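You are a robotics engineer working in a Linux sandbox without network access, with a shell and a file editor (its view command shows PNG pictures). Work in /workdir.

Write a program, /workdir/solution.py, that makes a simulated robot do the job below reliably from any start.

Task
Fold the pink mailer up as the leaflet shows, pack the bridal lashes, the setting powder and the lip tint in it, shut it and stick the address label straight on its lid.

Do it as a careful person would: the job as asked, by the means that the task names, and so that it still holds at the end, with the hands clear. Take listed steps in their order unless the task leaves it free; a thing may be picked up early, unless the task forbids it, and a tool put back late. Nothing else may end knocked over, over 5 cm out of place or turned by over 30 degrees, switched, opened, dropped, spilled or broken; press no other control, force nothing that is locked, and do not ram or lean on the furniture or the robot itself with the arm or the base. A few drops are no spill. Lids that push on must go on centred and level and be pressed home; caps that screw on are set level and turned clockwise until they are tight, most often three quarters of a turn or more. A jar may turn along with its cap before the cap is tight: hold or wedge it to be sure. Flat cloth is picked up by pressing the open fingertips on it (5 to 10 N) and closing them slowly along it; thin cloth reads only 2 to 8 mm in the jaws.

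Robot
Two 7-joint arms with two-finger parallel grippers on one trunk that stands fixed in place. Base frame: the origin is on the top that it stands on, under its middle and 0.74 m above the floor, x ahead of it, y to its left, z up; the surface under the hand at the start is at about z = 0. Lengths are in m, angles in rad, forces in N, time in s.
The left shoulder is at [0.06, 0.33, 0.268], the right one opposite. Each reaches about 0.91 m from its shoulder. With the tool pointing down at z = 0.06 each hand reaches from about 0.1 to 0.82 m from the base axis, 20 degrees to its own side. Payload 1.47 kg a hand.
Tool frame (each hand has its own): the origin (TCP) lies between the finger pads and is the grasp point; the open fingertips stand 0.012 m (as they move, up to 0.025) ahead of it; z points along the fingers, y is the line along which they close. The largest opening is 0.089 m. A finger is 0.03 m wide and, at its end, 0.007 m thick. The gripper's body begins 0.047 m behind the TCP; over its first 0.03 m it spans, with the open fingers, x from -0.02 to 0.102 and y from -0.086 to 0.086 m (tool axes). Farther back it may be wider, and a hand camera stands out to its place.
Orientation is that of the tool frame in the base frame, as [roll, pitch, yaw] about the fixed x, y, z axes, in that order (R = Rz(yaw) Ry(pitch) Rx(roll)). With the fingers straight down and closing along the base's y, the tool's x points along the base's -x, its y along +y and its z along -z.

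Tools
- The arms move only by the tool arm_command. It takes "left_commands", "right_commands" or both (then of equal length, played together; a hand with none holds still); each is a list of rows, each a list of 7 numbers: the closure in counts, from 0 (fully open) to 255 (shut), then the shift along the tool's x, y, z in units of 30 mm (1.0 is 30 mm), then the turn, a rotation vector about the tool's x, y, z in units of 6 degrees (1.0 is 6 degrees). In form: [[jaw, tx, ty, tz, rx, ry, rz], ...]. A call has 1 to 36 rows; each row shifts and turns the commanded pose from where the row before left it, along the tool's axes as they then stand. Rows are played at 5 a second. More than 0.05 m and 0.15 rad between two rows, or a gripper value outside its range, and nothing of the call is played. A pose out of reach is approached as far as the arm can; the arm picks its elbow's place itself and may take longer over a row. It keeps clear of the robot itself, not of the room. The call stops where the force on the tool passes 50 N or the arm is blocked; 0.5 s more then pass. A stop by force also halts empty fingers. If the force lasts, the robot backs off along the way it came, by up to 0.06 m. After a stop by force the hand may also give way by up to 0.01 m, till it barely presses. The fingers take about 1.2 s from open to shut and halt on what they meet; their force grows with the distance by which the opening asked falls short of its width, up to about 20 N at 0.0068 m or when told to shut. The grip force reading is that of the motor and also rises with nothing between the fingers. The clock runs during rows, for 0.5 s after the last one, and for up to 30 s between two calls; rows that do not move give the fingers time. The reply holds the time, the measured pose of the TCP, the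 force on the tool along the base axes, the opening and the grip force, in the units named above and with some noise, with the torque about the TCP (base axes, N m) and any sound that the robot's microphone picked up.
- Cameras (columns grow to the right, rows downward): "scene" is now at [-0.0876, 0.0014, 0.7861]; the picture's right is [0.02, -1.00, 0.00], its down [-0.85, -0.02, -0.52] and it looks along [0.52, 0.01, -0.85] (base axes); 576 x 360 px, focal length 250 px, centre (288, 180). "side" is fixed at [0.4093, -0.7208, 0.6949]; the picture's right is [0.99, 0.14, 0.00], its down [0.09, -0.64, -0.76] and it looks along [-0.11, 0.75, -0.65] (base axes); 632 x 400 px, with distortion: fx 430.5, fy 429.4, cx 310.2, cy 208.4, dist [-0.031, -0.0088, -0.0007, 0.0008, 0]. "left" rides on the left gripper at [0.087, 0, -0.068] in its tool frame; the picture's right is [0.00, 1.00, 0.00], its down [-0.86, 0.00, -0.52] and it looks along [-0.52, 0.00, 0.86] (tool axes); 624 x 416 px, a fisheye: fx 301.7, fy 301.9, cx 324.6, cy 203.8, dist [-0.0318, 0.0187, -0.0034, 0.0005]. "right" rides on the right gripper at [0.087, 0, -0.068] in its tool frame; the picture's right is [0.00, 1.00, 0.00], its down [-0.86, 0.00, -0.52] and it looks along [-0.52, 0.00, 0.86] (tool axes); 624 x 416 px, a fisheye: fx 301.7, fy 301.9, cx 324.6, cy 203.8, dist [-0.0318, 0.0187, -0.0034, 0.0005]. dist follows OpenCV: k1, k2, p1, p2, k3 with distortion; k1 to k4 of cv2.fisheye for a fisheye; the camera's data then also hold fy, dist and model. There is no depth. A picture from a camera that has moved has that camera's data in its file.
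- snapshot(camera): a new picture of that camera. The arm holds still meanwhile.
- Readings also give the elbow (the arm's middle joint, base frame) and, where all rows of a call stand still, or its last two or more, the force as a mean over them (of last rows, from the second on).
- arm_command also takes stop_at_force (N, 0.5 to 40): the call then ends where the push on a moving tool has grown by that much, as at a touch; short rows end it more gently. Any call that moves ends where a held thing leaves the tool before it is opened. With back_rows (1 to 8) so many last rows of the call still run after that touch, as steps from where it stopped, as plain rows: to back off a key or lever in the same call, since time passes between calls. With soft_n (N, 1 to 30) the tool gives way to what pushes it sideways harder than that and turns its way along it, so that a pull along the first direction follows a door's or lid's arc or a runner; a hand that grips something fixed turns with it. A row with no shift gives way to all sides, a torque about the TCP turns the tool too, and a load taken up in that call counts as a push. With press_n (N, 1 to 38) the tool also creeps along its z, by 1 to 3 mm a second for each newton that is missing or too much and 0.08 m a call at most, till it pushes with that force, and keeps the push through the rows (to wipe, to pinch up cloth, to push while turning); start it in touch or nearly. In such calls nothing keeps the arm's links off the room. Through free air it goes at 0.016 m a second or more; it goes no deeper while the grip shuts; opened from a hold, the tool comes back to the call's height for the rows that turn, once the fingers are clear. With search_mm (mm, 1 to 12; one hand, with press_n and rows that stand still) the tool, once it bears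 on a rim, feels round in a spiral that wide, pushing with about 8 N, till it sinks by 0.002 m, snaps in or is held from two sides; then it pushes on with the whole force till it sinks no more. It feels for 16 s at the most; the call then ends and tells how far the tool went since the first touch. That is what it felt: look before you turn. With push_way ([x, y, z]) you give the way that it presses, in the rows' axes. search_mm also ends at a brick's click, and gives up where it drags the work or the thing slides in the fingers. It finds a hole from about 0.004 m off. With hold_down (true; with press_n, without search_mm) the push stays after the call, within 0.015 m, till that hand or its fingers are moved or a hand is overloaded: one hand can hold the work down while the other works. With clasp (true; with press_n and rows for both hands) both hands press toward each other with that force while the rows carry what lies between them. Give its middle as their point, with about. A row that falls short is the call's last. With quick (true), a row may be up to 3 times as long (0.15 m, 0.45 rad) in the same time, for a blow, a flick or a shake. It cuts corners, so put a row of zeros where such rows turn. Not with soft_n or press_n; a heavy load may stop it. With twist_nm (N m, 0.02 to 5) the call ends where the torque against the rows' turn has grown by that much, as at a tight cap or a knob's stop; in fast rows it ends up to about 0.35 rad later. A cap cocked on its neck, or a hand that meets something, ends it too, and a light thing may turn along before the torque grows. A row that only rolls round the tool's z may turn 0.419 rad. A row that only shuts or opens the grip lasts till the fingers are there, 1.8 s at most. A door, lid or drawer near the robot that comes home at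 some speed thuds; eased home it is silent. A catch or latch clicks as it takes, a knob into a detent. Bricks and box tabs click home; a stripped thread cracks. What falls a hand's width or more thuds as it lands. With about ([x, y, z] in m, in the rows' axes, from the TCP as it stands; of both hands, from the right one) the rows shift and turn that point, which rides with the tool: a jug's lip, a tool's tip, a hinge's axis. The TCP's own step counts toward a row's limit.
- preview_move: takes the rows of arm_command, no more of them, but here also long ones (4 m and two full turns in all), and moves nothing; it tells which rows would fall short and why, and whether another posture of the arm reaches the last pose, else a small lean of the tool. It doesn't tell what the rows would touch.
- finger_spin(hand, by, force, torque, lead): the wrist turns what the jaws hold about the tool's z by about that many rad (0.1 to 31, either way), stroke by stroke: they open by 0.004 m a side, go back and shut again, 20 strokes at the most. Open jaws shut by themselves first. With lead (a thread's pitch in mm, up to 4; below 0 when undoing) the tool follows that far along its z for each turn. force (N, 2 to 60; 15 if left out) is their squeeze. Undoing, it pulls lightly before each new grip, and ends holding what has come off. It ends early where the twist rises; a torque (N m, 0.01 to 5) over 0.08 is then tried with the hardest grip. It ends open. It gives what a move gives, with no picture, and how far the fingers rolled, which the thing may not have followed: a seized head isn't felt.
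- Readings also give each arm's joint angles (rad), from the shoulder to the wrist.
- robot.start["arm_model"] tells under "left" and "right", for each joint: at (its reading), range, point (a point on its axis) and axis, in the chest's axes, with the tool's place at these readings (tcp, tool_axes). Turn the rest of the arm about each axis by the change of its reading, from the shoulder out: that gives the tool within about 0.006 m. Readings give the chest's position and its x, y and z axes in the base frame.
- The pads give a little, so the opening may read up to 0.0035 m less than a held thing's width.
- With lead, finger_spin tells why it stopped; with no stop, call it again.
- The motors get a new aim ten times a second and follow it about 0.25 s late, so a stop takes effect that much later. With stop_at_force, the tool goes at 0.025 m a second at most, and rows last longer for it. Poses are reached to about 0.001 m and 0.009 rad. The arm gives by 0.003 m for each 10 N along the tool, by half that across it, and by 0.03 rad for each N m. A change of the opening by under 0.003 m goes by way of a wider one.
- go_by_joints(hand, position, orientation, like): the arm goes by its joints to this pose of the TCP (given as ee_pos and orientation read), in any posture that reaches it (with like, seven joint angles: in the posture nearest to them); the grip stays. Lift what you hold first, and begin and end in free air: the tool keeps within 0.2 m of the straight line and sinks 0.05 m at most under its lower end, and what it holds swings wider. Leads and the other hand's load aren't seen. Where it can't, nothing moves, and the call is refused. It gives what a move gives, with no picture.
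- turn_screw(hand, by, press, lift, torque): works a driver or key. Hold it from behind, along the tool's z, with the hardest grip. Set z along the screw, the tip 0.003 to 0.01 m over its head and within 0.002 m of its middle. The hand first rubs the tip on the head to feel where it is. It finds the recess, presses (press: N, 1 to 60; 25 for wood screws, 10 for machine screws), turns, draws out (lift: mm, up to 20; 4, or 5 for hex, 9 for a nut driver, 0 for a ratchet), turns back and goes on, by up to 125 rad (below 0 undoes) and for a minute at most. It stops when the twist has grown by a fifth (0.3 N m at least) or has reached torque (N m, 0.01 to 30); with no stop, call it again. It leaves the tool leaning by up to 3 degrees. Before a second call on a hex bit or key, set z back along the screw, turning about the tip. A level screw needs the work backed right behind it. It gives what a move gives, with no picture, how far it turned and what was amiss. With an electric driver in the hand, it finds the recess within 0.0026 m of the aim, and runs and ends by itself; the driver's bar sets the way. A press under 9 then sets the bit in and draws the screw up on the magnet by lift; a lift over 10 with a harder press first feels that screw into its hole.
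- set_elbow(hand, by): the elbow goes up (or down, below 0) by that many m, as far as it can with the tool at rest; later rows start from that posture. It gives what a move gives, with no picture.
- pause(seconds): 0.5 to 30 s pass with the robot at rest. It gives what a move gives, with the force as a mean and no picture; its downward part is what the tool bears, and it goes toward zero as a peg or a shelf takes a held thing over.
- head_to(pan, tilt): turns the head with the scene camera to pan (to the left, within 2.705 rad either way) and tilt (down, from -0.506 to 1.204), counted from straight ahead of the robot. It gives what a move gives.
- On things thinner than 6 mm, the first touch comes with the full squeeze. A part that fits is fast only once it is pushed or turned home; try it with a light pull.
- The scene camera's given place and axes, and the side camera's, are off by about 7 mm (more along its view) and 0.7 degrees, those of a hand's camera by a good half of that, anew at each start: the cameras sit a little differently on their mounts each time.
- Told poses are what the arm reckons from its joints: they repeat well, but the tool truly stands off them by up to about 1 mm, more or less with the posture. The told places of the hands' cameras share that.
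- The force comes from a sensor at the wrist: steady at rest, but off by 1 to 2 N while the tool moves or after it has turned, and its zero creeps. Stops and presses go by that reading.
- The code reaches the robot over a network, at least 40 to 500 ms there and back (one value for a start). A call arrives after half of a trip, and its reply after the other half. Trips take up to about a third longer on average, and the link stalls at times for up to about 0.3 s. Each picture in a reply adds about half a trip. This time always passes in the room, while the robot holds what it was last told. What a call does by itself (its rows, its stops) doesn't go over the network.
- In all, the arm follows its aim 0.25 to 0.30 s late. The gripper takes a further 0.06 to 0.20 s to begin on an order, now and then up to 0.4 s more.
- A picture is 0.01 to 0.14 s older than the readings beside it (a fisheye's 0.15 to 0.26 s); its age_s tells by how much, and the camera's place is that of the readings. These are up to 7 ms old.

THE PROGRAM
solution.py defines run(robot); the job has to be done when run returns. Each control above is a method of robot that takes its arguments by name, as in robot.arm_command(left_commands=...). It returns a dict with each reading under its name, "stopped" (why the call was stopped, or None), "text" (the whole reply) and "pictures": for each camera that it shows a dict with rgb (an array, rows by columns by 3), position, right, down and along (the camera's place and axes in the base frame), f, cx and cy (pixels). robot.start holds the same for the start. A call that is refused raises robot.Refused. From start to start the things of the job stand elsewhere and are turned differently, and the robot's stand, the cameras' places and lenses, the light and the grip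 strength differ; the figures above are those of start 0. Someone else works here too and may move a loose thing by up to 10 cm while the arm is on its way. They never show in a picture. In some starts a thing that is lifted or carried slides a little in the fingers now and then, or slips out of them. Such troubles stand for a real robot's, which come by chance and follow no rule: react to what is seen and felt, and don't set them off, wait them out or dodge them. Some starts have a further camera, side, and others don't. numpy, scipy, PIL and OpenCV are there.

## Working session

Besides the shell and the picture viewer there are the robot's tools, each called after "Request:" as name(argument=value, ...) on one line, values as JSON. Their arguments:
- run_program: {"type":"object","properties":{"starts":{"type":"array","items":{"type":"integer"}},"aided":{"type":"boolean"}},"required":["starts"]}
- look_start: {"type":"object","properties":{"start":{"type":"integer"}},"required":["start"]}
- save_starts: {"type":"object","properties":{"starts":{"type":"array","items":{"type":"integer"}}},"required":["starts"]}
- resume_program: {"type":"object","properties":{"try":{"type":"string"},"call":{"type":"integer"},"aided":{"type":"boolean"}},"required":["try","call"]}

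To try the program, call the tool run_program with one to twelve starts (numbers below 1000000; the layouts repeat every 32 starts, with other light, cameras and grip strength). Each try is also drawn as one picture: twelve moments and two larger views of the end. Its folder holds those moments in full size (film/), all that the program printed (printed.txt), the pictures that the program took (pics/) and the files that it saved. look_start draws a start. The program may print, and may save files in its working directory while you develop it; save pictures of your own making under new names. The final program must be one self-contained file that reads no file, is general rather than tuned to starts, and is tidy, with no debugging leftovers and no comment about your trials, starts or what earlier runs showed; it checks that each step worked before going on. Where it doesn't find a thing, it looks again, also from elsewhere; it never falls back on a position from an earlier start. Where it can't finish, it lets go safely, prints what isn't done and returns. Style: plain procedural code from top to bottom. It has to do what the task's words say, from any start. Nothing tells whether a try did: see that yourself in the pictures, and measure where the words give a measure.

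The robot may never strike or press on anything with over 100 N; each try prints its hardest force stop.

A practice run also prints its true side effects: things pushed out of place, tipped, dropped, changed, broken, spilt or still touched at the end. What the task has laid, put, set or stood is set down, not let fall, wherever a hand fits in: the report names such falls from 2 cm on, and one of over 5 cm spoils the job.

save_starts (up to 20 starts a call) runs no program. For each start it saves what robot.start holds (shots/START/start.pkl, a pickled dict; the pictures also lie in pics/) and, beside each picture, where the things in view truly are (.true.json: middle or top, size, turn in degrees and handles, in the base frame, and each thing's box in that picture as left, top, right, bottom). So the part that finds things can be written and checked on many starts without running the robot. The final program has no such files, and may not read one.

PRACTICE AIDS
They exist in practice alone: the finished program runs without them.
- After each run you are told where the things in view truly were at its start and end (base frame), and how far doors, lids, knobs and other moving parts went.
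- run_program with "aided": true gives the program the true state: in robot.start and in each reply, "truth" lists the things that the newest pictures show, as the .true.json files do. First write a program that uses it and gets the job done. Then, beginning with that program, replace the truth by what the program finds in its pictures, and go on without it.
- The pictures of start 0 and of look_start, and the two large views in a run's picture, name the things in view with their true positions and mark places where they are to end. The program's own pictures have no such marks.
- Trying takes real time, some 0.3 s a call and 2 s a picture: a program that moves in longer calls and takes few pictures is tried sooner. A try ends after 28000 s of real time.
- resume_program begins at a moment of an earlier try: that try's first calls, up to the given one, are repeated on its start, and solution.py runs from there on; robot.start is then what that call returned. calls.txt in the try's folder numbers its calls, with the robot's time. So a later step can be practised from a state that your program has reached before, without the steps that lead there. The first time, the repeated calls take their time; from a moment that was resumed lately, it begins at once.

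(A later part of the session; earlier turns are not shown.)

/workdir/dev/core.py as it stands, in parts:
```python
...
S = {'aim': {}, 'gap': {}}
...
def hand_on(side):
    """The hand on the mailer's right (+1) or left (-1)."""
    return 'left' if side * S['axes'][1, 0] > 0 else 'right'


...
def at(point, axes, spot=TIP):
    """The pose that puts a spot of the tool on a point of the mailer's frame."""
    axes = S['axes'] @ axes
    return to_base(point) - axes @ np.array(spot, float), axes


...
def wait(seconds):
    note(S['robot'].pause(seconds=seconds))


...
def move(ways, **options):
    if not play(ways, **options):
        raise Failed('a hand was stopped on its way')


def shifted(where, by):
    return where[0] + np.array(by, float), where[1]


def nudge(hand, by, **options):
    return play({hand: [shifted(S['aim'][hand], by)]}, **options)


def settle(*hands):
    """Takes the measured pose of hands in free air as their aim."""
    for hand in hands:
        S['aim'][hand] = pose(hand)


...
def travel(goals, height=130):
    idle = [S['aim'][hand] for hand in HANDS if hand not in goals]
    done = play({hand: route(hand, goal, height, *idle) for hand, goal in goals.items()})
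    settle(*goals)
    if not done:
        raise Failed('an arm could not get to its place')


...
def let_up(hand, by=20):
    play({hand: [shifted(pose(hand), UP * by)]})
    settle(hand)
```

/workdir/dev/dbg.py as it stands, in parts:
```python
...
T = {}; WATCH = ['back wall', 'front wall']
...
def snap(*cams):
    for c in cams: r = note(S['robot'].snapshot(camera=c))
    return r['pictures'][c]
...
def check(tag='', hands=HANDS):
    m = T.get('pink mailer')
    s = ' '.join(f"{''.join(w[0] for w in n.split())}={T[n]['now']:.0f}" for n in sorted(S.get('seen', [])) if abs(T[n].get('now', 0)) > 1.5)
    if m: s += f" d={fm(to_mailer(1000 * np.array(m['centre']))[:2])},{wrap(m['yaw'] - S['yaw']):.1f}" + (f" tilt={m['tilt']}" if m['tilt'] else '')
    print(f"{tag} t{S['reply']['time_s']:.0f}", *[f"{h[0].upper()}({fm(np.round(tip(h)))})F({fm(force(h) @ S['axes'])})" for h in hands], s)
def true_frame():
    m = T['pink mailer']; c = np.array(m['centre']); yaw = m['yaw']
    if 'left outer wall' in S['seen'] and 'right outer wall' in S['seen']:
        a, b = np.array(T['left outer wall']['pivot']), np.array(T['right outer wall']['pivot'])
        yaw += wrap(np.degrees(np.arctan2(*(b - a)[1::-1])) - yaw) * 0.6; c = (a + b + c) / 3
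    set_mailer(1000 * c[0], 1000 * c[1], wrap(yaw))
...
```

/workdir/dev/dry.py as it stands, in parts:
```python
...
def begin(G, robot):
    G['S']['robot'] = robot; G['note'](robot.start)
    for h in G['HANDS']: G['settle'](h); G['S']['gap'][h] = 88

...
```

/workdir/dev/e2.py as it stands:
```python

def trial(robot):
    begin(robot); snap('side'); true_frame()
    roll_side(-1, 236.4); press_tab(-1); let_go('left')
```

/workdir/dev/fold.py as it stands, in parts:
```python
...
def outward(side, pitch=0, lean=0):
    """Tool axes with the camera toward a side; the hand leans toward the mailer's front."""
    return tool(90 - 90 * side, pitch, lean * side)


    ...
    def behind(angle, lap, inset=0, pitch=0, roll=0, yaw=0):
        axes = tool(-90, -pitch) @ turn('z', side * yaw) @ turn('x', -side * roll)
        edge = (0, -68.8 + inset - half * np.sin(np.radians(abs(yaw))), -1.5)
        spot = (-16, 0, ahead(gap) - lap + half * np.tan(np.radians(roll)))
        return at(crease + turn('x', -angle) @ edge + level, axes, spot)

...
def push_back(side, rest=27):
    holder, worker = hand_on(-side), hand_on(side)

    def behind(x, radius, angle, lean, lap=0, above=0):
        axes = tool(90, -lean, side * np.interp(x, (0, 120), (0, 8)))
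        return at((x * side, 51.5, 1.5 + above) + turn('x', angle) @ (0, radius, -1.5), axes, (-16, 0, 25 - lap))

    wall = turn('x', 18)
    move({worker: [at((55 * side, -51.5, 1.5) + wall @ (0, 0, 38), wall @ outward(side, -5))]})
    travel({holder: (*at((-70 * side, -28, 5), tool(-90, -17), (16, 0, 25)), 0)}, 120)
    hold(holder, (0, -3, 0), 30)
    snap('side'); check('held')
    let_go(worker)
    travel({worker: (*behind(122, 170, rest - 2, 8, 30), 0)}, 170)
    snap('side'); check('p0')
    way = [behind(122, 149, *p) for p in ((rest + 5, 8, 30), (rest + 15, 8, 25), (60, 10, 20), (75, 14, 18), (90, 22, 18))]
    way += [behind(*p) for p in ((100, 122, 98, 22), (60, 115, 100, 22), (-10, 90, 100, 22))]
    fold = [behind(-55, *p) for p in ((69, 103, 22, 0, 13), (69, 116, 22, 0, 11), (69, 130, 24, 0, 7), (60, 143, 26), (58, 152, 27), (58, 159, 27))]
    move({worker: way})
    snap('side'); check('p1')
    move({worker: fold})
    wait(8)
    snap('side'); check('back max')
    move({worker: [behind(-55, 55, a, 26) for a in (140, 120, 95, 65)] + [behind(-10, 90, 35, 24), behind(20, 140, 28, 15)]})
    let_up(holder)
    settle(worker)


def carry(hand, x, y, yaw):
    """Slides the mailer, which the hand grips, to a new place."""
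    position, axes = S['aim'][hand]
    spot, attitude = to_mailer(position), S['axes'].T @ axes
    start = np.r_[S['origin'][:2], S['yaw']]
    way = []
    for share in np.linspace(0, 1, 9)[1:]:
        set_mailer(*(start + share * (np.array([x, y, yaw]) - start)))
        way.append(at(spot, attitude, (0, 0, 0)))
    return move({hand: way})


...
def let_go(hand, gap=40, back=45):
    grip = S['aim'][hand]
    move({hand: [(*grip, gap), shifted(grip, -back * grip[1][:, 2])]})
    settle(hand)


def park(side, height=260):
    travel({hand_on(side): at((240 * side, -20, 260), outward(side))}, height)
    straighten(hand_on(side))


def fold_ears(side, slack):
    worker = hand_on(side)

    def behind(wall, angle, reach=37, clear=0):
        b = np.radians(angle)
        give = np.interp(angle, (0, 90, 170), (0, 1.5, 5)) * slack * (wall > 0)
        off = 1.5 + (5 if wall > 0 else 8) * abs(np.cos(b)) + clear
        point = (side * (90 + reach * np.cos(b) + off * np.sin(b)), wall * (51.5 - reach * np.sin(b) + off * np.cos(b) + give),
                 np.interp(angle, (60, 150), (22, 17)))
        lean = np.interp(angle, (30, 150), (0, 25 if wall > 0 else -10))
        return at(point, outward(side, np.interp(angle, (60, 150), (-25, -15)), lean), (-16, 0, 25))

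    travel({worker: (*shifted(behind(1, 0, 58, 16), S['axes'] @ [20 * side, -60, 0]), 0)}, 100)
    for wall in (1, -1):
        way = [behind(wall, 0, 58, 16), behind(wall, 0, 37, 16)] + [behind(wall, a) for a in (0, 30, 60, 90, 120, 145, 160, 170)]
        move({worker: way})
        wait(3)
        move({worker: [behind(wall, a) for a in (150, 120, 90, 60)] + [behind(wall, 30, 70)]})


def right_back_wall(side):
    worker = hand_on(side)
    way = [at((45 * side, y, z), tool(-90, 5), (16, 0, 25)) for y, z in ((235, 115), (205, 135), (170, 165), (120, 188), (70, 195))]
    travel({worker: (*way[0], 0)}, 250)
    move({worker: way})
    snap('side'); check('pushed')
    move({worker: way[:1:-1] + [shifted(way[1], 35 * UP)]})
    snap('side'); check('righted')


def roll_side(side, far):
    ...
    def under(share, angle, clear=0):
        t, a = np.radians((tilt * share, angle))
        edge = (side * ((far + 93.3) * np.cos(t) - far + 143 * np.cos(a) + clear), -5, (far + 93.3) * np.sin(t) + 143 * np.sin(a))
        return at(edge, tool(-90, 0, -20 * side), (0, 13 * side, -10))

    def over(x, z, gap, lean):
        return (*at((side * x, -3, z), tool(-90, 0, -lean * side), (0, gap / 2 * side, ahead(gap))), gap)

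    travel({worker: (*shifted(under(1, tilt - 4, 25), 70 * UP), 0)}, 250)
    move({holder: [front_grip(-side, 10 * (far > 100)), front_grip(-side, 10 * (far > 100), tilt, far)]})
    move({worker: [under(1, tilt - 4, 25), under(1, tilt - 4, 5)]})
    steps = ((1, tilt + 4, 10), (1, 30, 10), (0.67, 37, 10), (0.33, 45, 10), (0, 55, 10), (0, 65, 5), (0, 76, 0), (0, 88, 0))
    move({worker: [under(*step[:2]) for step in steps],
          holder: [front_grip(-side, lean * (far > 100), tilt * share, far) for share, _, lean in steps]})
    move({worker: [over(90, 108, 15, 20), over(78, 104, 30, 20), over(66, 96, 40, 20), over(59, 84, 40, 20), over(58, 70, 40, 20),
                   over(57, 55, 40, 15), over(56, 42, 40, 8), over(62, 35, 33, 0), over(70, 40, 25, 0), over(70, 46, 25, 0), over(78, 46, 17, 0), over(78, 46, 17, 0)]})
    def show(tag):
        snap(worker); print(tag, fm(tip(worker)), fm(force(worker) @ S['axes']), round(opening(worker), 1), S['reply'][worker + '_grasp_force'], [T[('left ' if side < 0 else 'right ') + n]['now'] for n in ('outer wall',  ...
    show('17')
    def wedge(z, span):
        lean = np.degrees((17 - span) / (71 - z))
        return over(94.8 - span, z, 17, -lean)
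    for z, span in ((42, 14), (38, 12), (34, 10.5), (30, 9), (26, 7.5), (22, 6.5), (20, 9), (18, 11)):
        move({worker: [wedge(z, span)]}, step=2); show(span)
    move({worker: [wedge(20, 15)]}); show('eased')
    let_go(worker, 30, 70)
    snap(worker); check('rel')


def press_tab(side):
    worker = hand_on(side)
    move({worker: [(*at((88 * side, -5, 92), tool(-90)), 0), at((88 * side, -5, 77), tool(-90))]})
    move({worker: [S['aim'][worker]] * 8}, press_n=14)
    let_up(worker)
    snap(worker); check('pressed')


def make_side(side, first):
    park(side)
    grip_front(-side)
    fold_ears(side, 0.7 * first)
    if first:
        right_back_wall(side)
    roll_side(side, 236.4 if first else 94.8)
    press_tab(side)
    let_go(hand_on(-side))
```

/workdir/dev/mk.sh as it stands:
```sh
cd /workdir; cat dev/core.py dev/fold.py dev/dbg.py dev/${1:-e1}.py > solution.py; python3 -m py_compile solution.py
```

Request:
resume_program(try="053_start0", call=64, aided=true)

```text
start 0: the program ran to its end; ended at 192 s after 33 calls; force stops 0; side effects: gift left inner is still touched; picture: runs/055_start0/film.png
truly, at the start (base frame, m): pink mailer middle [0.304, 0.05, 0.002], turned 94.0 degrees; bridal lashes middle [0.377, -0.289, 0.013], turned 89.0 degrees; pink mailer inside top [0.3, 0.05, 0.003], turned 94.0 degrees; setting powder middle [0.221, -0.285, 0.013], turned 89.0 degrees; lip tint middle [0.299, -0.287, 0.014], turned 89.0 degrees; address label middle [0.313, 0.386, 0.076], turned 79.0 degrees; pink mailer right front ear middle [0.381, 0.168, 0.002], turned to -0.0 degrees (shut 90.0, open 0.0); pink mailer front wall middle [0.39, 0.056, 0.002], turned to 0.0 degrees (shut 90.0, open 0.0); pink mailer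 right outer wall middle [0.296, 0.178, 0.002], turned to -0.0 degrees (shut 90.0, open 0.0); order tray middle [0.297, -0.287, 0.006], turned 89.0 degrees; pink mailer right wall top middle [0.294, 0.215, 0.002], turned to -0.0 degrees (shut 90.0, open 0.0); pink mailer left inner wall middle [0.317, -0.152, 0.002], turned to -0.0 degrees (shut 90.0, open 0.0); pink mailer right inner wall middle [0.291, 0.252, 0.002], turned to -0.0 degrees (shut 90.0, open 0.0); pink mailer left front ear middle [0.396, -0.057, 0.002], turned to -0.0 degrees (shut 90.0, open 0.0); pink mailer left wall top middle [0.315, -0.116, 0.002], turned to -0.0 degrees (shut 90.0, open 0.0); pink mailer right back ear middle [0.213, 0.157, 0.002], turned to 0.0 degrees (shut 90.0, open 0.0)
truly, at the end (base frame, m): pink mailer middle [0.419, 0.046, 0.002], turned 90.0 degrees; bridal lashes middle [0.377, -0.289, 0.013], turned 89.0 degrees; pink mailer inside top [0.415, 0.046, 0.003], turned 90.0 degrees; setting powder middle [0.221, -0.285, 0.013], turned 89.0 degrees; lip tint middle [0.299, -0.287, 0.014], turned 89.0 degrees; address label middle [0.313, 0.386, 0.076], turned 79.0 degrees; pink mailer left inner wall middle [0.42, -0.075, 0.069], turned to 72.6 degrees (shut 90.0, open 0.0); pink mailer front wall middle [0.476, 0.046, 0.035], turned to 81.3 degrees (shut 90.0, open 0.0); pink mailer left front ear middle [0.454, -0.044, 0.038], turned to 88.6 degrees (shut 90.0, open 0.0); pink mailer left back ear middle [0.383, -0.044, 0.039], turned to 91.6 degrees (shut 90.0, open 0.0); pink mailer left wall top middle [0.42, -0.102, 0.048], turned to 36.3 degrees (shut 90.0, open 0.0); pink mailer left outer wall middle [0.42, -0.075, 0.023], turned to 38.4 degrees (shut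 90.0, open 0.0); pink mailer left lid wing middle [0.319, -0.062, 0.104], turned to 1.0 degrees (shut 90.0, open 0.0); pink mailer right front ear middle [0.475, 0.159, 0.034], turned to -0.3 degrees (shut 90.0, open 0.0); pink mailer back wall middle [0.36, 0.046, 0.035], turned to 77.9 degrees (shut 90.0, open 0.0); pink mailer lid middle [0.318, 0.045, 0.104], turned to -33.5 degrees (shut 90.0, open 0.0)
truly, parts that move: pink mailer right front ear turns from 90 (shut) to 0 (open) degrees: -0 at the start, -0.4 to -0 on the way, -0.3 at the end; pink mailer front wall turns from 90 (shut) to 0 (open) degrees: 0 at the start, 0 to 90.2 on the way, 81.3 at the end; pink mailer right outer wall turns from 90 (shut) to 0 (open) degrees: -0 at the start, -0 to 2.5 on the way, 0.6 at the end; pink mailer right wall top turns from 90 (shut) to 0 (open) degrees: -0 at the start, -0 to -0 on the way, -0 at the end; pink mailer left inner wall turns from 90 (shut) to 0 (open) degrees: -0 at the start, -0 to 119.1 on the way, 72.6 at the end; pink mailer right inner wall turns from 90 (shut) to 0 (open) degrees: -0 at the start, -0 to -0 on the way, -0 at the end; pink mailer left front ear turns from 90 (shut) to 0 (open) degrees: -0 at the start, -0 to 89.9 on the way, 88.6 at the end; pink mailer left wall top turns from 90 (shut) to 0 (open) degrees: -0 at the start, -0 to 67.2 on the way, 36.3 at the end
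   ! stopped in row 12 (right hand): the held thing left the tool; the commanded pose is now the measured one
17 -86,-2.8,47.8 0.9,0.1,1.3 17.5 0.2 [88.9, 66.0, 91.9]
14 -89,-3.1,43.6 1.8,-1.2,1.1 17.5 1.0 [89.5, 63.7, 106.2]
12 -90.2,-3.2,40.4 2.5,-0.9,2.3 17.5 1.4 [89.7, 63.8, 109.3]
10.5 -91.6,-3,37.3 2.8,-1,2.5 18.2 1.8 [89.9, 63.7, 111.5]
9 -93.8,-2.9,32.5 1.9,-0.9,1.7 17.5 1.1 [90.3, 62.4, 117.3]
7.5 -94.5,-3.4,29.1 2.6,-1,2.4 18.2 1.7 [90.3, 61.3, 118.4]
6.5 -95.1,-2.8,25.1 2.8,-1.3,2.5 18.2 1.4 [90.3, 60.8, 118.8]
9 -93.9,-3.1,21.7 1.2,-1.1,1.6 17.5 0.7 [90.4, 60.5, 119.1]
11 -92.2,-2.8,19.6 0.4,-0.7,0.5 17.2 0.4 [90.3, 59.6, 118.5]
eased -88.3,-2.7,20.3 0.6,-0.9,0.2 17.2 0.4 [90.0, 57.3, 116.3]
rel t184 L(-0,-51,40)F(1.6,0.5,-1.9) R(-85,-3,91)F(-0.6,-0.7,0.3) bw=78 fw=90 lbe=88 lfe=89 liw=71 low=51 lwt=36 l=-33 d=-0,-0,0.0
   ! stopped in row 1 (right hand): the held thing left the tool; the commanded pose is now the measured one
pressed t190 L(-1,-52,41)F(1.1,0,-1.7) R(-88,-4,90)F(-0.9,-0.2,0) bw=78 fw=89 lbe=92 lfe=89 liw=73 low=38 lwt=36 l=-34 d=-0,-0,0.0 tilt=1
```

```bash
cd /workdir
python3 - <<'E'
s=open('dev/fold.py').read()
a=s.index("    fold = [behind(-55"); b=s.index("def carry(")
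s=s[:a]+'''    way += [behind(-55, *p) for p in ((69, 103, 22, 0, 13), (69, 116, 22, 0, 11), (69, 130, 24, 0, 7), (60, 143, 26), (58, 152, 27))]
    move({worker: way})
    snap('side'); check('p1')
    let_up(holder, 12)
    move({holder: [shifted(S['aim'][holder], S['axes'] @ by) for by in ((0, -15, 30), (-110 * side, -25, 50))]})
    snap('side'); check('p2')
    move({worker: [behind(-55, 58, angle, 27) for angle in (160, 168, 176)]})
    snap('side'); check('p3')
    wait(8)
    snap('side'); check('back max')
    move({worker: [behind(-55, 56, a, 26) for a in (160, 140, 120, 95, 65)] + [behind(-10, 90, 35, 24), behind(20, 140, 28, 15)]})
    settle(worker)


'''+s[b:]
s=s.replace('''    if first:
        right_back_wall(side)
''',"    snap('side'); check('ears')\n").replace("fold_ears(side, 0.7 * first)","fold_ears(side, 0.5 * first)")
s=s.replace("[behind(wall, 0, 58, 16), behind(wall, 0, 37, 16)]","[behind(wall, 0, 58, 22), behind(wall, 0, 37, 22)]")
open('dev/fold.py','w').write(s)
open('dev/e2.py','w').write('''
def trial(robot):
    begin(robot); snap('side'); true_frame(); carry('right', 420, 45, 90)
    push_back(-1); snap('side', 'scene'); check('back'); true_frame()
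    if T['back wall']['now'] > 83:
        make_side(-1, 1); snap('side', 'scene'); check('side1'); true_frame()
''')
E
sh dev/mk.sh e2
```

```text
(no output)
```

Request:
resume_program(try="049_start0", call=28, aided=true)

```text
start 0: the program ran to its end; ended at 178 s after 61 calls; force stops 0; side effects: gift front is still touched; gift left dust is still touched; gift left inner is still touched; picture: runs/056_start0/film.png
truly, at the start (base frame, m): pink mailer middle [0.304, 0.05, 0.002], turned 94.0 degrees; bridal lashes middle [0.377, -0.289, 0.013], turned 89.0 degrees; pink mailer inside top [0.3, 0.05, 0.003], turned 94.0 degrees; setting powder middle [0.221, -0.285, 0.013], turned 89.0 degrees; lip tint middle [0.299, -0.287, 0.014], turned 89.0 degrees; address label middle [0.313, 0.386, 0.076], turned 79.0 degrees; pink mailer right front ear middle [0.381, 0.168, 0.002], turned to -0.0 degrees (shut 90.0, open 0.0); pink mailer front wall middle [0.39, 0.056, 0.002], turned to 0.0 degrees (shut 90.0, open 0.0); pink mailer right outer wall middle [0.296, 0.178, 0.002], turned to -0.0 degrees (shut 90.0, open 0.0); order tray middle [0.297, -0.287, 0.006], turned 89.0 degrees; pink mailer right wall top middle [0.294, 0.215, 0.002], turned to -0.0 degrees (shut 90.0, open 0.0); pink mailer left inner wall middle [0.317, -0.152, 0.002], turned to -0.0 degrees (shut 90.0, open 0.0); pink mailer right inner wall middle [0.291, 0.252, 0.002], turned to -0.0 degrees (shut 90.0, open 0.0); pink mailer left front ear middle [0.396, -0.057, 0.002], turned to -0.0 degrees (shut 90.0, open 0.0); pink mailer left wall top middle [0.315, -0.116, 0.002], turned to -0.0 degrees (shut 90.0, open 0.0); pink mailer right back ear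 middle [0.213, 0.157, 0.002], turned to 0.0 degrees (shut 90.0, open 0.0)
truly, at the end (base frame, m): pink mailer middle [0.435, 0.058, 0.003], turned 89.0 degrees; bridal lashes middle [0.377, -0.289, 0.013], turned 89.0 degrees; pink mailer inside top [0.432, 0.058, 0.005], turned 89.0 degrees; setting powder middle [0.221, -0.285, 0.013], turned 89.0 degrees; lip tint middle [0.299, -0.287, 0.014], turned 89.0 degrees; address label middle [0.313, 0.386, 0.076], turned 79.0 degrees; pink mailer left wall top middle [0.435, -0.033, 0.072], turned to 88.4 degrees (shut 90.0, open 0.0); pink mailer left inner wall middle [0.435, -0.017, 0.041], turned to 69.7 degrees (shut 90.0, open 0.0); pink mailer left outer wall middle [0.435, -0.036, 0.038], turned to 88.9 degrees (shut 90.0, open 0.0); pink mailer front wall middle [0.487, 0.058, 0.037], turned to 90.7 degrees (shut 90.0, open 0.0); pink mailer left front ear middle [0.463, -0.032, 0.035], turned to 89.4 degrees (shut 90.0, open 0.0); pink mailer left back ear middle [0.361, -0.049, 0.032], turned to -39.0 degrees (shut 90.0, open 0.0); pink mailer back wall middle [0.376, 0.059, 0.038], turned to 75.6 degrees (shut 90.0, open 0.0); pink mailer right front ear middle [0.488, 0.17, 0.036], turned to -0.2 degrees (shut 90.0, open 0.0); pink mailer lid middle [0.353, 0.059, 0.119], turned to -3.9 degrees (shut 90.0, open 0.0); pink mailer right outer wall middle [0.437, 0.186, 0.004], turned to 0.4 degrees (shut 90.0, open 0.0)
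truly, parts that move: pink mailer right front ear turns from 90 (shut) to 0 (open) degrees: -0 at the start, -0.4 to -0 on the way, -0.2 at the end; pink mailer front wall turns from 90 (shut) to 0 (open) degrees: 0 at the start, 0 to 92 on the way, 90.7 at the end; pink mailer right outer wall turns from 90 (shut) to 0 (open) degrees: -0 at the start, -0.1 to 2.6 on the way, 0.4 at the end; pink mailer right wall top turns from 90 (shut) to 0 (open) degrees: -0 at the start, -0 to -0 on the way, -0 at the end; pink mailer left inner wall turns from 90 (shut) to 0 (open) degrees: -0 at the start, -0.1 to 70 on the way, 69.7 at the end; pink mailer right inner wall turns from 90 (shut) to 0 (open) degrees: -0 at the start, -0 to -0 on the way, -0 at the end; pink mailer left front ear turns from 90 (shut) to 0 (open) degrees: -0 at the start, -1 to 151.8 on the way, 89.4 at the end; pink mailer left wall top turns from 90 (shut) to 0 (open) degrees: -0 at the start, -0.1 to 97.3 on the way, 88.4 at the end
held t76 L(70,-13,6)F(1.8,0.9,23.5) R(-55,-64,37)F(-0.2,-0.4,-0.3) bw=27 fw=72 d=-0,1,0.0
p0 t88 L(70,-13,6)F(2.8,4,29.2) R(-117,218,41)F(2,2,-1) bw=27 fw=72 d=-0,1,0.0
p1 t92 L(70,-14,6)F(1.7,1.6,29.2) R(60,14,35)F(-0.4,6.5,17.6) bw=143 fw=72 l=-62 rbe=-15 d=0,0,0.0
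p2 t95 L(184,-32,60)F(2.5,0.9,-2.3) R(61,14,32)F(3.4,2.9,10.3) bw=145 fw=72 l=-30 rbe=-19 d=0,0,0.0
p3 t97 L(185,-32,61)F(2.4,1,-2.4) R(64,5,23)F(-2.4,8.7,34.3) bw=150 fw=72 l=-29 rbe=-28 d=3,-13,0.0
back max t106 L(185,-32,60)F(2.5,1,-2.4) R(64,2,18)F(2,1.5,27.4) bw=160 fw=72 lbe=-71 l=-29 rbe=-71 d=3,-13,0.0
back t109 L(184,-32,60)F(2.5,0.9,-2.5) R(-20,191,62)F(1.9,1.2,0) bw=91 l=-28 rbe=-36 d=3,-15,-1.0
ears t145 L(0,-51,40)F(1.9,0.6,-1.8) R(-170,-23,16)F(0.4,0.7,-0.1) bw=80 fw=89 lbe=-34 lfe=86 llw=51 d=10,0.2,0.0 tilt=1
17 -81.2,-2.7,47 7.5,-0.8,-1.4 18.8 4.8 [89.2, 97.3, 64.7]
14 -81.9,-2.7,46.3 8.1,-0.7,2.2 20.8 8.5 [89.2, 97.1, 65.0]
12 -82.1,-3.3,44.8 8.3,0.8,5.9 22.4 12.4 [89.2, 96.8, 65.5]
10.5 -82.4,-3.6,44.5 8.3,2.4,11.5 22.4 12.8 [89.2, 96.6, 65.9]
9 -82.8,-4.3,44 7.5,3,18.2 23.1 12.2 [89.2, 96.2, 66.4]
7.5 -83.1,-5,43.4 6.6,5.6,24.2 24.1 13.5 [89.2, 95.8, 66.9]
6.5 -83.1,-5.7,42.4 6.1,6.2,29.9 24.4 19.4 [89.2, 95.2, 67.7]
9 -82.2,-6.4,40.3 3.4,5.7,30.6 23.8 18.1 [89.2, 94.7, 68.4]
11 -80.9,-7.4,36.8 3.1,4.4,27.5 23.8 18.4 [89.2, 94.1, 69.1]
eased -79,-6.9,33.5 6.4,-0.3,17.4 21.5 10.1 [89.2, 93.5, 70.0]
   ! right hand out of reach, approached as far as the arm can: row 1 (row 1: the arm can't take that pose from this posture; short by 0.0 m and 0.052 rad)
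FAILED a hand was stopped on its way ['trial:505', 'make_side:434', 'roll_side:417', 'let_go:349', 'move:138']
at fail t178 L(1,-52,40)F(1,0.3,-1.8) R(-75,-7,35)F(-0.5,-0.5,0.4) bw=76 fw=91 lbe=-39 lfe=89 liw=70 low=89 lwt=88 l=-4 d=10,-0.8,0.0 tilt=1
```

```bash
cd /workdir
python3 - <<'E'
s=open('dev/fold.py').read()
s=s.replace("    move({worker: [behind(-55, 58, angle, 27) for angle in (160, 168, 176)]})\n","    nudge(worker, S['axes'] @ (0, 1, -15), step=5)\n")
s=s.replace("for a in (160, 140, 120, 95, 65)]","for a in (152, 135, 115, 95, 65)]")
a=s.index("def fold_ears"); b=s.index("def right_back_wall")
s=s[:a]+'''def fold_ears(side, slack):
    worker = hand_on(side)

    def behind(wall, angle, reach=37, clear=0):
        b = np.radians(angle)
        give = np.interp(angle, (0, 90, 170), (0, 1.5, 5)) * slack * (wall > 0)
        off = 1.5 + (5 if wall > 0 else 8) * abs(np.cos(b)) + clear
        point = (side * (90 + reach * np.cos(b) + off * max(0, np.sin(b))), wall * (51.5 - reach * np.sin(b) + off * np.cos(b) + give),
                 np.interp(angle, (30, 150), (28 if wall > 0 else 22, 17)))
        lean = np.interp(angle, (30, 150), (0, 25 if wall > 0 else -10))
        return at(point, outward(side, np.interp(angle, (10, 70, 150), (-40 if wall > 0 else -25, -25, -15)), lean), (-16, 0, 25))

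    travel({worker: (*shifted(behind(1, -40, 33, 22), S['axes'] @ [40 * side, 0, 0]), 0)}, 100)
    for wall, start in ((1, [behind(1, -40, 33, 22), behind(1, -25, 35, 5)]), (-1, [behind(-1, 0, 58, 20), behind(-1, 0, 37, 20)])):
        move({worker: start + [behind(wall, a) for a in (0, 30, 60, 90, 120, 145, 160, 170)]})
        wait(4)
        move({worker: [behind(wall, a) for a in (150, 120, 90, 60)] + [behind(wall, 30, 70)]})


'''+s[b:]
s=s.replace("    snap('side'); check('ears')\n","    snap('side'); check('ears')\n    if first:\n        right_back_wall(side)\n").replace("0.5 * first","0.4 * first")
s=s.replace("for y, z in ((235, 115), (205, 135), (170, 165), (120, 188), (70, 195))]","for y, z in ((225, 125), (200, 140), (170, 165), (120, 188), (70, 195))]")
open('dev/fold.py','w').write(s)
E
cat tmp/d.py; sh dev/mk.sh e2
```

```text
import sys; sys.path.insert(0,'dev')
from dry import *
scan('grip_front(-1,0); lever_back(-1)', [(x,y,90) for x,y in ((400,60),(400,0),(445,-20),(445,50))])
scan('grip_front(-1,0); push_back(-1)', [(x,y,w) for x,y in ((350,60),(395,0),(445,-20),(445,50)) for w in (90,100,110)])
```

Request:
resume_program(try="049_start0", call=28, aided=true)

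```text
start 0: the program ran to its end; ended at 198 s after 73 calls; force stops 0; side effects: gift left inner is still touched; picture: runs/057_start0/film.png
truly, at the start (base frame, m): pink mailer middle [0.304, 0.05, 0.002], turned 94.0 degrees; bridal lashes middle [0.377, -0.289, 0.013], turned 89.0 degrees; pink mailer inside top [0.3, 0.05, 0.003], turned 94.0 degrees; setting powder middle [0.221, -0.285, 0.013], turned 89.0 degrees; lip tint middle [0.299, -0.287, 0.014], turned 89.0 degrees; address label middle [0.313, 0.386, 0.076], turned 79.0 degrees; pink mailer right front ear middle [0.381, 0.168, 0.002], turned to -0.0 degrees (shut 90.0, open 0.0); pink mailer front wall middle [0.39, 0.056, 0.002], turned to 0.0 degrees (shut 90.0, open 0.0); pink mailer right outer wall middle [0.296, 0.178, 0.002], turned to -0.0 degrees (shut 90.0, open 0.0); order tray middle [0.297, -0.287, 0.006], turned 89.0 degrees; pink mailer right wall top middle [0.294, 0.215, 0.002], turned to -0.0 degrees (shut 90.0, open 0.0); pink mailer left inner wall middle [0.317, -0.152, 0.002], turned to -0.0 degrees (shut 90.0, open 0.0); pink mailer right inner wall middle [0.291, 0.252, 0.002], turned to -0.0 degrees (shut 90.0, open 0.0); pink mailer left front ear middle [0.396, -0.057, 0.002], turned to -0.0 degrees (shut 90.0, open 0.0); pink mailer left wall top middle [0.315, -0.116, 0.002], turned to -0.0 degrees (shut 90.0, open 0.0); pink mailer right back ear middle [0.213, 0.157, 0.002], turned to 0.0 degrees (shut 90.0, open 0.0)
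truly, at the end (base frame, m): pink mailer middle [0.424, 0.044, 0.002], turned 89.0 degrees; bridal lashes middle [0.377, -0.289, 0.013], turned 89.0 degrees; pink mailer inside top [0.42, 0.044, 0.003], turned 89.0 degrees; setting powder middle [0.221, -0.285, 0.013], turned 89.0 degrees; lip tint middle [0.299, -0.287, 0.014], turned 89.0 degrees; address label middle [0.313, 0.386, 0.076], turned 79.0 degrees; pink mailer left inner wall middle [0.422, -0.06, 0.078], turned to 46.0 degrees (shut 90.0, open 0.0); pink mailer left wall top middle [0.422, -0.091, 0.059], turned to 54.6 degrees (shut 90.0, open 0.0); pink mailer front wall middle [0.481, 0.043, 0.035], turned to 81.3 degrees (shut 90.0, open 0.0); pink mailer left front ear middle [0.457, -0.047, 0.038], turned to 89.3 degrees (shut 90.0, open 0.0); pink mailer left back ear middle [0.39, -0.043, 0.037], turned to 94.5 degrees (shut 90.0, open 0.0); pink mailer left outer wall middle [0.422, -0.071, 0.029], turned to 52.1 degrees (shut 90.0, open 0.0); pink mailer left lid wing middle [0.338, -0.062, 0.112], turned to 1.0 degrees (shut 90.0, open 0.0); pink mailer right front ear middle [0.483, 0.156, 0.034], turned to -0.1 degrees (shut 90.0, open 0.0); pink mailer lid middle [0.339, 0.046, 0.112], turned to -27.0 degrees (shut 90.0, open 0.0); pink mailer back wall middle [0.369, 0.045, 0.036], turned to 84.2 degrees (shut 90.0, open 0.0)
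truly, parts that move: pink mailer right front ear turns from 90 (shut) to 0 (open) degrees: -0 at the start, -0.4 to -0 on the way, -0.1 at the end; pink mailer front wall turns from 90 (shut) to 0 (open) degrees: 0 at the start, 0 to 92.6 on the way, 81.3 at the end; pink mailer right outer wall turns from 90 (shut) to 0 (open) degrees: -0 at the start, -0 to 2.5 on the way, 2.5 at the end; pink mailer right wall top turns from 90 (shut) to 0 (open) degrees: -0 at the start, -0 to -0 on the way, -0 at the end; pink mailer left inner wall turns from 90 (shut) to 0 (open) degrees: -0 at the start, -0 to 77.1 on the way, 46 at the end; pink mailer right inner wall turns from 90 (shut) to 0 (open) degrees: -0 at the start, -0 to -0 on the way, -0 at the end; pink mailer left front ear turns from 90 (shut) to 0 (open) degrees: -0 at the start, -1.3 to 160.8 on the way, 89.3 at the end; pink mailer left wall top turns from 90 (shut) to 0 (open) degrees: -0 at the start, -0 to 92.5 on the way, 54.6 at the end
held t76 L(70,-13,6)F(1.7,1,23.5) R(-55,-64,38)F(-0.9,-0.6,-0.5) bw=27 fw=72 d=-0,1,0.0
p0 t88 L(70,-14,6)F(3,3.3,29.5) R(-117,217,41)F(2.2,1.7,-1.2) bw=27 fw=72 d=0,0,0.0
p1 t92 L(70,-14,6)F(2.9,1.7,29) R(60,15,35)F(-0.4,6.1,17) bw=143 fw=72 l=-62 rbe=-15 d=-0,1,-1.0
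p2 t96 L(184,-33,60)F(2.4,1,-2.2) R(60,15,31)F(3.8,2.6,9.5) bw=145 fw=72 l=-30 rbe=-20 d=0,-1,0.0
p3 t98 L(184,-33,60)F(2.4,0.8,-2.3) R(60,12,26)F(-3.1,5.2,27.4) bw=150 fw=72 l=-30 rbe=-28 d=0,-1,0.0
back max t107 L(184,-33,60)F(2.4,0.9,-2.4) R(61,12,21)F(0.6,1.8,20.7) bw=155 fw=72 l=-30 rbe=-53 d=1,-1,0.0
back t110 L(184,-33,60)F(2.4,0.9,-2.5) R(-20,192,62)F(2.5,1.4,-0.5) bw=88 l=-28 rbe=-27 d=0,-5,-1.0
ears t149 L(-0,-51,39)F(1.8,0,-1.6) R(-169,-23,17)F(0.5,1.4,-0.3) bw=77 fw=90 lbe=95 lfe=93 d=0,0,0.0
pushed t156 L(-0,-51,39)F(1.6,-0.1,-1.7) R(-46,86,194)F(-0.5,-0.5,0.3) bw=93 fw=93 lbe=95 lfe=93 l=-16 rbe=-26 d=0,0,0.0 tilt=2
righted t159 L(-0,-51,39)F(1.5,0,-1.3) R(-46,216,173)F(-0.6,-0.3,0.1) bw=88 fw=90 lbe=95 lfe=93 l=-25 rbe=-26 d=0,0,0.0
17 -85.8,-2.1,45.7 -1.4,-1.2,-2.1 18.8 3.2 [90.2, 92.5, 69.1]
14 -87.5,-2.5,43.9 0.7,0.4,1.8 20.5 7.2 [90.1, 92.3, 70.3]
12 -88.3,-2.6,43.5 1.5,2.4,9 21.5 9.4 [90.1, 92.4, 70.2]
10.5 -88.1,-2.9,43.3 0.4,5.2,17.6 22.4 12.1 [90.4, 90.8, 71.9]
9 -88.4,-3.6,42.2 2.1,5,20.9 23.1 12.2 [90.4, 90.6, 72.3]
7.5 -88.4,-4.2,40.2 1.6,5.7,25.5 24.1 19.6 [90.4, 89.6, 73.5]
6.5 -88,-4.7,39.2 0.9,7.7,32.6 24.4 19.9 [90.4, 89.1, 74.3]
9 -87.4,-5.8,35.4 -0.3,4.2,28 25.1 19.4 [90.5, 88.3, 75.3]
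11 -86.2,-6.6,32.2 -1,2.8,27.2 23.8 18.9 [90.5, 87.6, 76.3]
eased -85.4,-6.7,29.6 0.1,-0.9,16.6 21.5 11.5 [90.4, 87.1, 77.1]
rel t190 L(-1,-50,40)F(2,0.5,-1.4) R(-85,-2,92)F(-0.9,-0.7,0.6) bw=84 fw=90 lbe=89 lfe=89 liw=46 low=58 lwt=56 l=-27 d=-1,1,0.0
pressed t195 L(-1,-51,40)F(1.4,0.3,-1.9) R(-88,-3,90)F(-0.7,-0.5,0.3) bw=84 fw=90 lbe=94 lfe=89 liw=46 low=52 lwt=54 l=-27 d=-1,1,0.0
side1 t197 L(14,-50,81)F(1.6,0.5,-1.8) R(-89,-3,90)F(-0.7,-0.5,0.5) bw=84 fw=81 lbe=94 lfe=89 liw=46 low=52 lwt=55 l=-27 d=-1,1,0.0
```

```bash
cd /workdir
python3 - <<'E'
s=open('dev/fold.py').read()
s=s.replace("over(62, 35, 33, 0), over(70, 40, 25, 0), over(70, 46, 25, 0), over(78, 46, 17, 0), over(78, 46, 17, 0)]","over(55, 32, 40, 0), over(55, 19, 40, 0)]")
a=s.index("    show('17')"); b=s.index("    let_go(worker, 30, 70)")
s=s[:a]+'''    show('40')
    def wedge(z, span, gap=15):
        lean = np.degrees((gap - span) / (71 - z))
        return over(94.8 - span, z, gap, -lean)
    move({worker: [wedge(19, 32, 32), wedge(20, 24, 25), wedge(22, 18, 20), wedge(24, 12)]}); show(12)
    for z, span in ((26, 10), (26, 8), (24, 6), (20, 6), (18, 10)):
        move({worker: [wedge(z, span)]}, step=1); show(span)
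    move({worker: [wedge(18, 14)]}); show('eased')
'''+s[b:]
open('dev/fold.py','w').write(s)
open('dev/e2.py','w').write('''
def trial(robot):
    begin(robot); snap('side'); true_frame()
    roll_side(-1, 236.4); press_tab(-1)
    if T['left wall top']['now'] > 75:
        carry('left', 420, -10, 90); let_go('left'); snap('side', 'scene'); check('side1'); true_frame()
        make_side(1, 0); snap('side', 'scene'); check('side2')
''')
E
sh dev/mk.sh e2; grep -E " 15[7-9]\.| 16[0-4]\." runs/057_start0/calls.txt
```

```text
67 158.7 s arm_command
68 158.9 s snapshot
69 162.3 s arm_command
70 163.8 s arm_command
```

Request:
resume_program(try="057_start0", call=68, aided=true)

```text
start 0: the program ran to its end; ended at 197 s after 33 calls; force stops 1, the hardest at 53 N; side effects: none; picture: runs/058_start0/film.png
truly, at the start (base frame, m): pink mailer middle [0.304, 0.05, 0.002], turned 94.0 degrees; bridal lashes middle [0.377, -0.289, 0.013], turned 89.0 degrees; pink mailer inside top [0.3, 0.05, 0.003], turned 94.0 degrees; setting powder middle [0.221, -0.285, 0.013], turned 89.0 degrees; lip tint middle [0.299, -0.287, 0.014], turned 89.0 degrees; address label middle [0.313, 0.386, 0.076], turned 79.0 degrees; pink mailer right front ear middle [0.381, 0.168, 0.002], turned to -0.0 degrees (shut 90.0, open 0.0); pink mailer front wall middle [0.39, 0.056, 0.002], turned to 0.0 degrees (shut 90.0, open 0.0); pink mailer right outer wall middle [0.296, 0.178, 0.002], turned to -0.0 degrees (shut 90.0, open 0.0); order tray middle [0.297, -0.287, 0.006], turned 89.0 degrees; pink mailer right wall top middle [0.294, 0.215, 0.002], turned to -0.0 degrees (shut 90.0, open 0.0); pink mailer left inner wall middle [0.317, -0.152, 0.002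], turned to -0.0 degrees (shut 90.0, open 0.0); pink mailer right inner wall middle [0.291, 0.252, 0.002], turned to -0.0 degrees (shut 90.0, open 0.0); pink mailer left front ear middle [0.396, -0.057, 0.002], turned to -0.0 degrees (shut 90.0, open 0.0); pink mailer left wall top middle [0.315, -0.116, 0.002], turned to -0.0 degrees (shut 90.0, open 0.0); pink mailer right back ear middle [0.213, 0.157, 0.002], turned to 0.0 degrees (shut 90.0, open 0.0)
truly, at the end (base frame, m): pink mailer middle [0.42, -0.011, 0.002], turned 90.0 degrees; bridal lashes middle [0.377, -0.289, 0.013], turned 89.0 degrees; pink mailer inside top [0.416, -0.011, 0.003], turned 90.0 degrees; setting powder middle [0.221, -0.285, 0.013], turned 89.0 degrees; lip tint middle [0.299, -0.287, 0.014], turned 89.0 degrees; address label middle [0.313, 0.386, 0.076], turned 79.0 degrees; pink mailer left wall top middle [0.42, -0.101, 0.07], turned to 91.0 degrees (shut 90.0, open 0.0); pink mailer lid middle [0.334, -0.011, 0.112], turned to -26.3 degrees (shut 90.0, open 0.0); pink mailer front wall middle [0.471, -0.011, 0.036], turned to 89.6 degrees (shut 90.0, open 0.0); pink mailer left inner wall middle [0.42, -0.097, 0.037], turned to 88.4 degrees (shut 90.0, open 0.0); pink mailer left outer wall middle [0.42, -0.105, 0.036], turned to 89.6 degrees (shut 90.0, open 0.0); pink mailer left front ear middle [0.449, -0.101, 0.035], turned to 89.4 degrees (shut 90.0, open 0.0); pink mailer back wall middle [0.365, -0.011, 0.036], turned to 83.9 degrees (shut 90.0, open 0.0); pink mailer left back ear middle [0.388, -0.101, 0.037], turned to 89.5 degrees (shut 90.0, open 0.0); pink mailer left lid wing middle [0.335, -0.118, 0.112], turned to 1.0 degrees (shut 90.0, open 0.0); pink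 mailer tuck flap middle [0.291, -0.011, 0.181], turned to 0.8 degrees (shut 90.0, open 0.0)
truly, parts that move: pink mailer right front ear turns from 90 (shut) to 0 (open) degrees: -0 at the start, -0.4 to -0 on the way, -0.2 at the end; pink mailer front wall turns from 90 (shut) to 0 (open) degrees: 0 at the start, 0 to 92.6 on the way, 89.6 at the end; pink mailer right outer wall turns from 90 (shut) to 0 (open) degrees: -0 at the start, -0 to 2.5 on the way, 2.5 at the end; pink mailer right wall top turns from 90 (shut) to 0 (open) degrees: -0 at the start, -0 to -0 on the way, -0 at the end; pink mailer left inner wall turns from 90 (shut) to 0 (open) degrees: -0 at the start, -0 to 109.2 on the way, 88.4 at the end; pink mailer right inner wall turns from 90 (shut) to 0 (open) degrees: -0 at the start, -0 to -0 on the way, -0 at the end; pink mailer left front ear turns from 90 (shut) to 0 (open) degrees: -0 at the start, -1.3 to 160.8 on the way, 89.4 at the end; pink mailer left wall top turns from 90 (shut) to 0 (open) degrees: -0 at the start, -0 to 91.7 on the way, 91 at the end
40 -74.5,-3.5,18.8 -1.3,0.4,1.7 40.3 1.6 [90.2, 91.7, 57.0]
12 -89.8,-4.2,24.8 1.4,-1.2,-1.5 17.5 4.1 [89.7, 72.6, 100.4]
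10 -91.8,-3.8,26.6 1.1,-1.4,-2.6 16.5 3.6 [89.7, 70.2, 105.3]
8 -93.5,-4.2,27.5 0.1,-1.1,-1.7 15.8 2.8 [89.9, 69.4, 108.6]
6 -94.8,-3.7,25.7 0.7,-1,0.9 16.5 2.3 [90.0, 71.0, 109.0]
6 -94.7,-4.5,23.4 1.9,-0.6,3.2 15.8 3.0 [89.8, 75.4, 104.8]
   ! stopped in row 3 (right hand): the held thing left the tool; the commanded pose is now the measured one
10 -93.6,-3.2,19.4 0.1,-0.8,0.3 14.9 0.5 [89.8, 77.0, 103.0]
eased -88,-2.7,19.1 -1.4,-0.7,0.1 14.5 0.1 [90.2, 77.4, 101.9]
rel t185 L(-1,-51,40)F(1.6,0.3,-1.3) R(-87,-3,90)F(-0.4,-0.4,0.3) bw=84 fw=90 lbe=90 lfe=90 liw=102 low=90 lwt=78 l=-26 d=-1,0.6,-0.0
   ! heard: click
pressed t190 L(-1,-51,40)F(1.5,0.4,-2.3) R(-89,-2,90)F(-0.9,-0.3,0) bw=84 fw=90 lbe=90 lfe=89 liw=88 low=90 lwt=91 l=-26 d=-1,0.6,-0.0
side1 t194 L(14,-51,82)F(1.5,0.2,-1.9) R(-34,-6,90)F(-0.5,-0.4,-0.2) bw=84 fw=90 lbe=90 lfe=89 liw=88 low=90 lwt=91 l=-26 d=-1,-0,0.0
   ! stopped in row 4 (left hand): the force on the tool passed its limit at 53 N (the readings are from after the stop) (hand on the other arm); the commanded pose is now the measured one
FAILED an arm could not get to its place ['trial:508', 'make_side:430', 'park:354', 'travel:199']
at fail t196 L(27,-45,166)F(0.5,-0.3,0) R(-25,-13,109)F(-1,-0.1,0) bw=84 fw=90 lbe=90 lfe=89 liw=88 low=90 lwt=91 l=-26 d=0,0,0.0
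```

```bash
cd /workdir
python3 - <<'E'
s=open('dev/fold.py').read()
a=s.index("    move({worker: [over(90, 108"); b=s.index("def press_tab")
s=s[:a]+'''    move({worker: [over(*p) for p in ((90, 108, 15, 20), (78, 104, 30, 20), (66, 96, 40, 20), (59, 84, 40, 20), (58, 70, 40, 20),
                                      (57, 55, 40, 15), (56, 42, 40, 8), (55, 32, 40, 0), (55, 19, 40, 0))]
          + [wedge(*p) for p in ((19, 32, 32), (20, 24, 25), (22, 18, 20), (24, 12), (24, 12), (24, 12))]})
    move({worker: [wedge(*p) for p in ((26, 10), (27, 8), (27, 6), (24, 5), (18, 6), (17, 10), (18, 14))]}, step=1)
    snap(worker); check('drawn')
    let_go(worker, 30, 72)
    snap(worker); check('rel')


'''+s[b:]
s=s.replace('''    travel({worker: (*shifted(under(1''','''    def wedge(z, span, gap=15):
        return over(94.8 - span, z, gap, -np.degrees((gap - span) / (71 - z)))

    travel({worker: (*shifted(under(1''')
s=s.replace("    press_tab(side)\n    let_go","    press_tab(side)\n    park(side)\n    if first:\n        carry(hand_on(-side), 420, -10, 90)\n    let_go")
s=s.replace("def park(side, height=260):\n    travel({hand_on(side): at((240 * side, -20, 260), outward(side))}, height)","def park(side, height=100):\n    travel({hand_on(side): at((240 * side, -20, 260), outward(side))}, height)")
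open('dev/fold.py','w').write(s)
open('dev/e2.py','w').write('''
def trial(robot):
    begin(robot); snap('side'); true_frame()
    roll_side(-1, 236.4); press_tab(-1); park(-1)
    if T['left wall top']['now'] > 75:
        carry('left', 420, -10, 90); let_go('left'); snap('side', 'scene'); check('side1'); true_frame()
        make_side(1, 0); park(-1); snap('side', 'scene'); check('side2')
''')
E
sh dev/mk.sh e2
```

```text
(no output)
```

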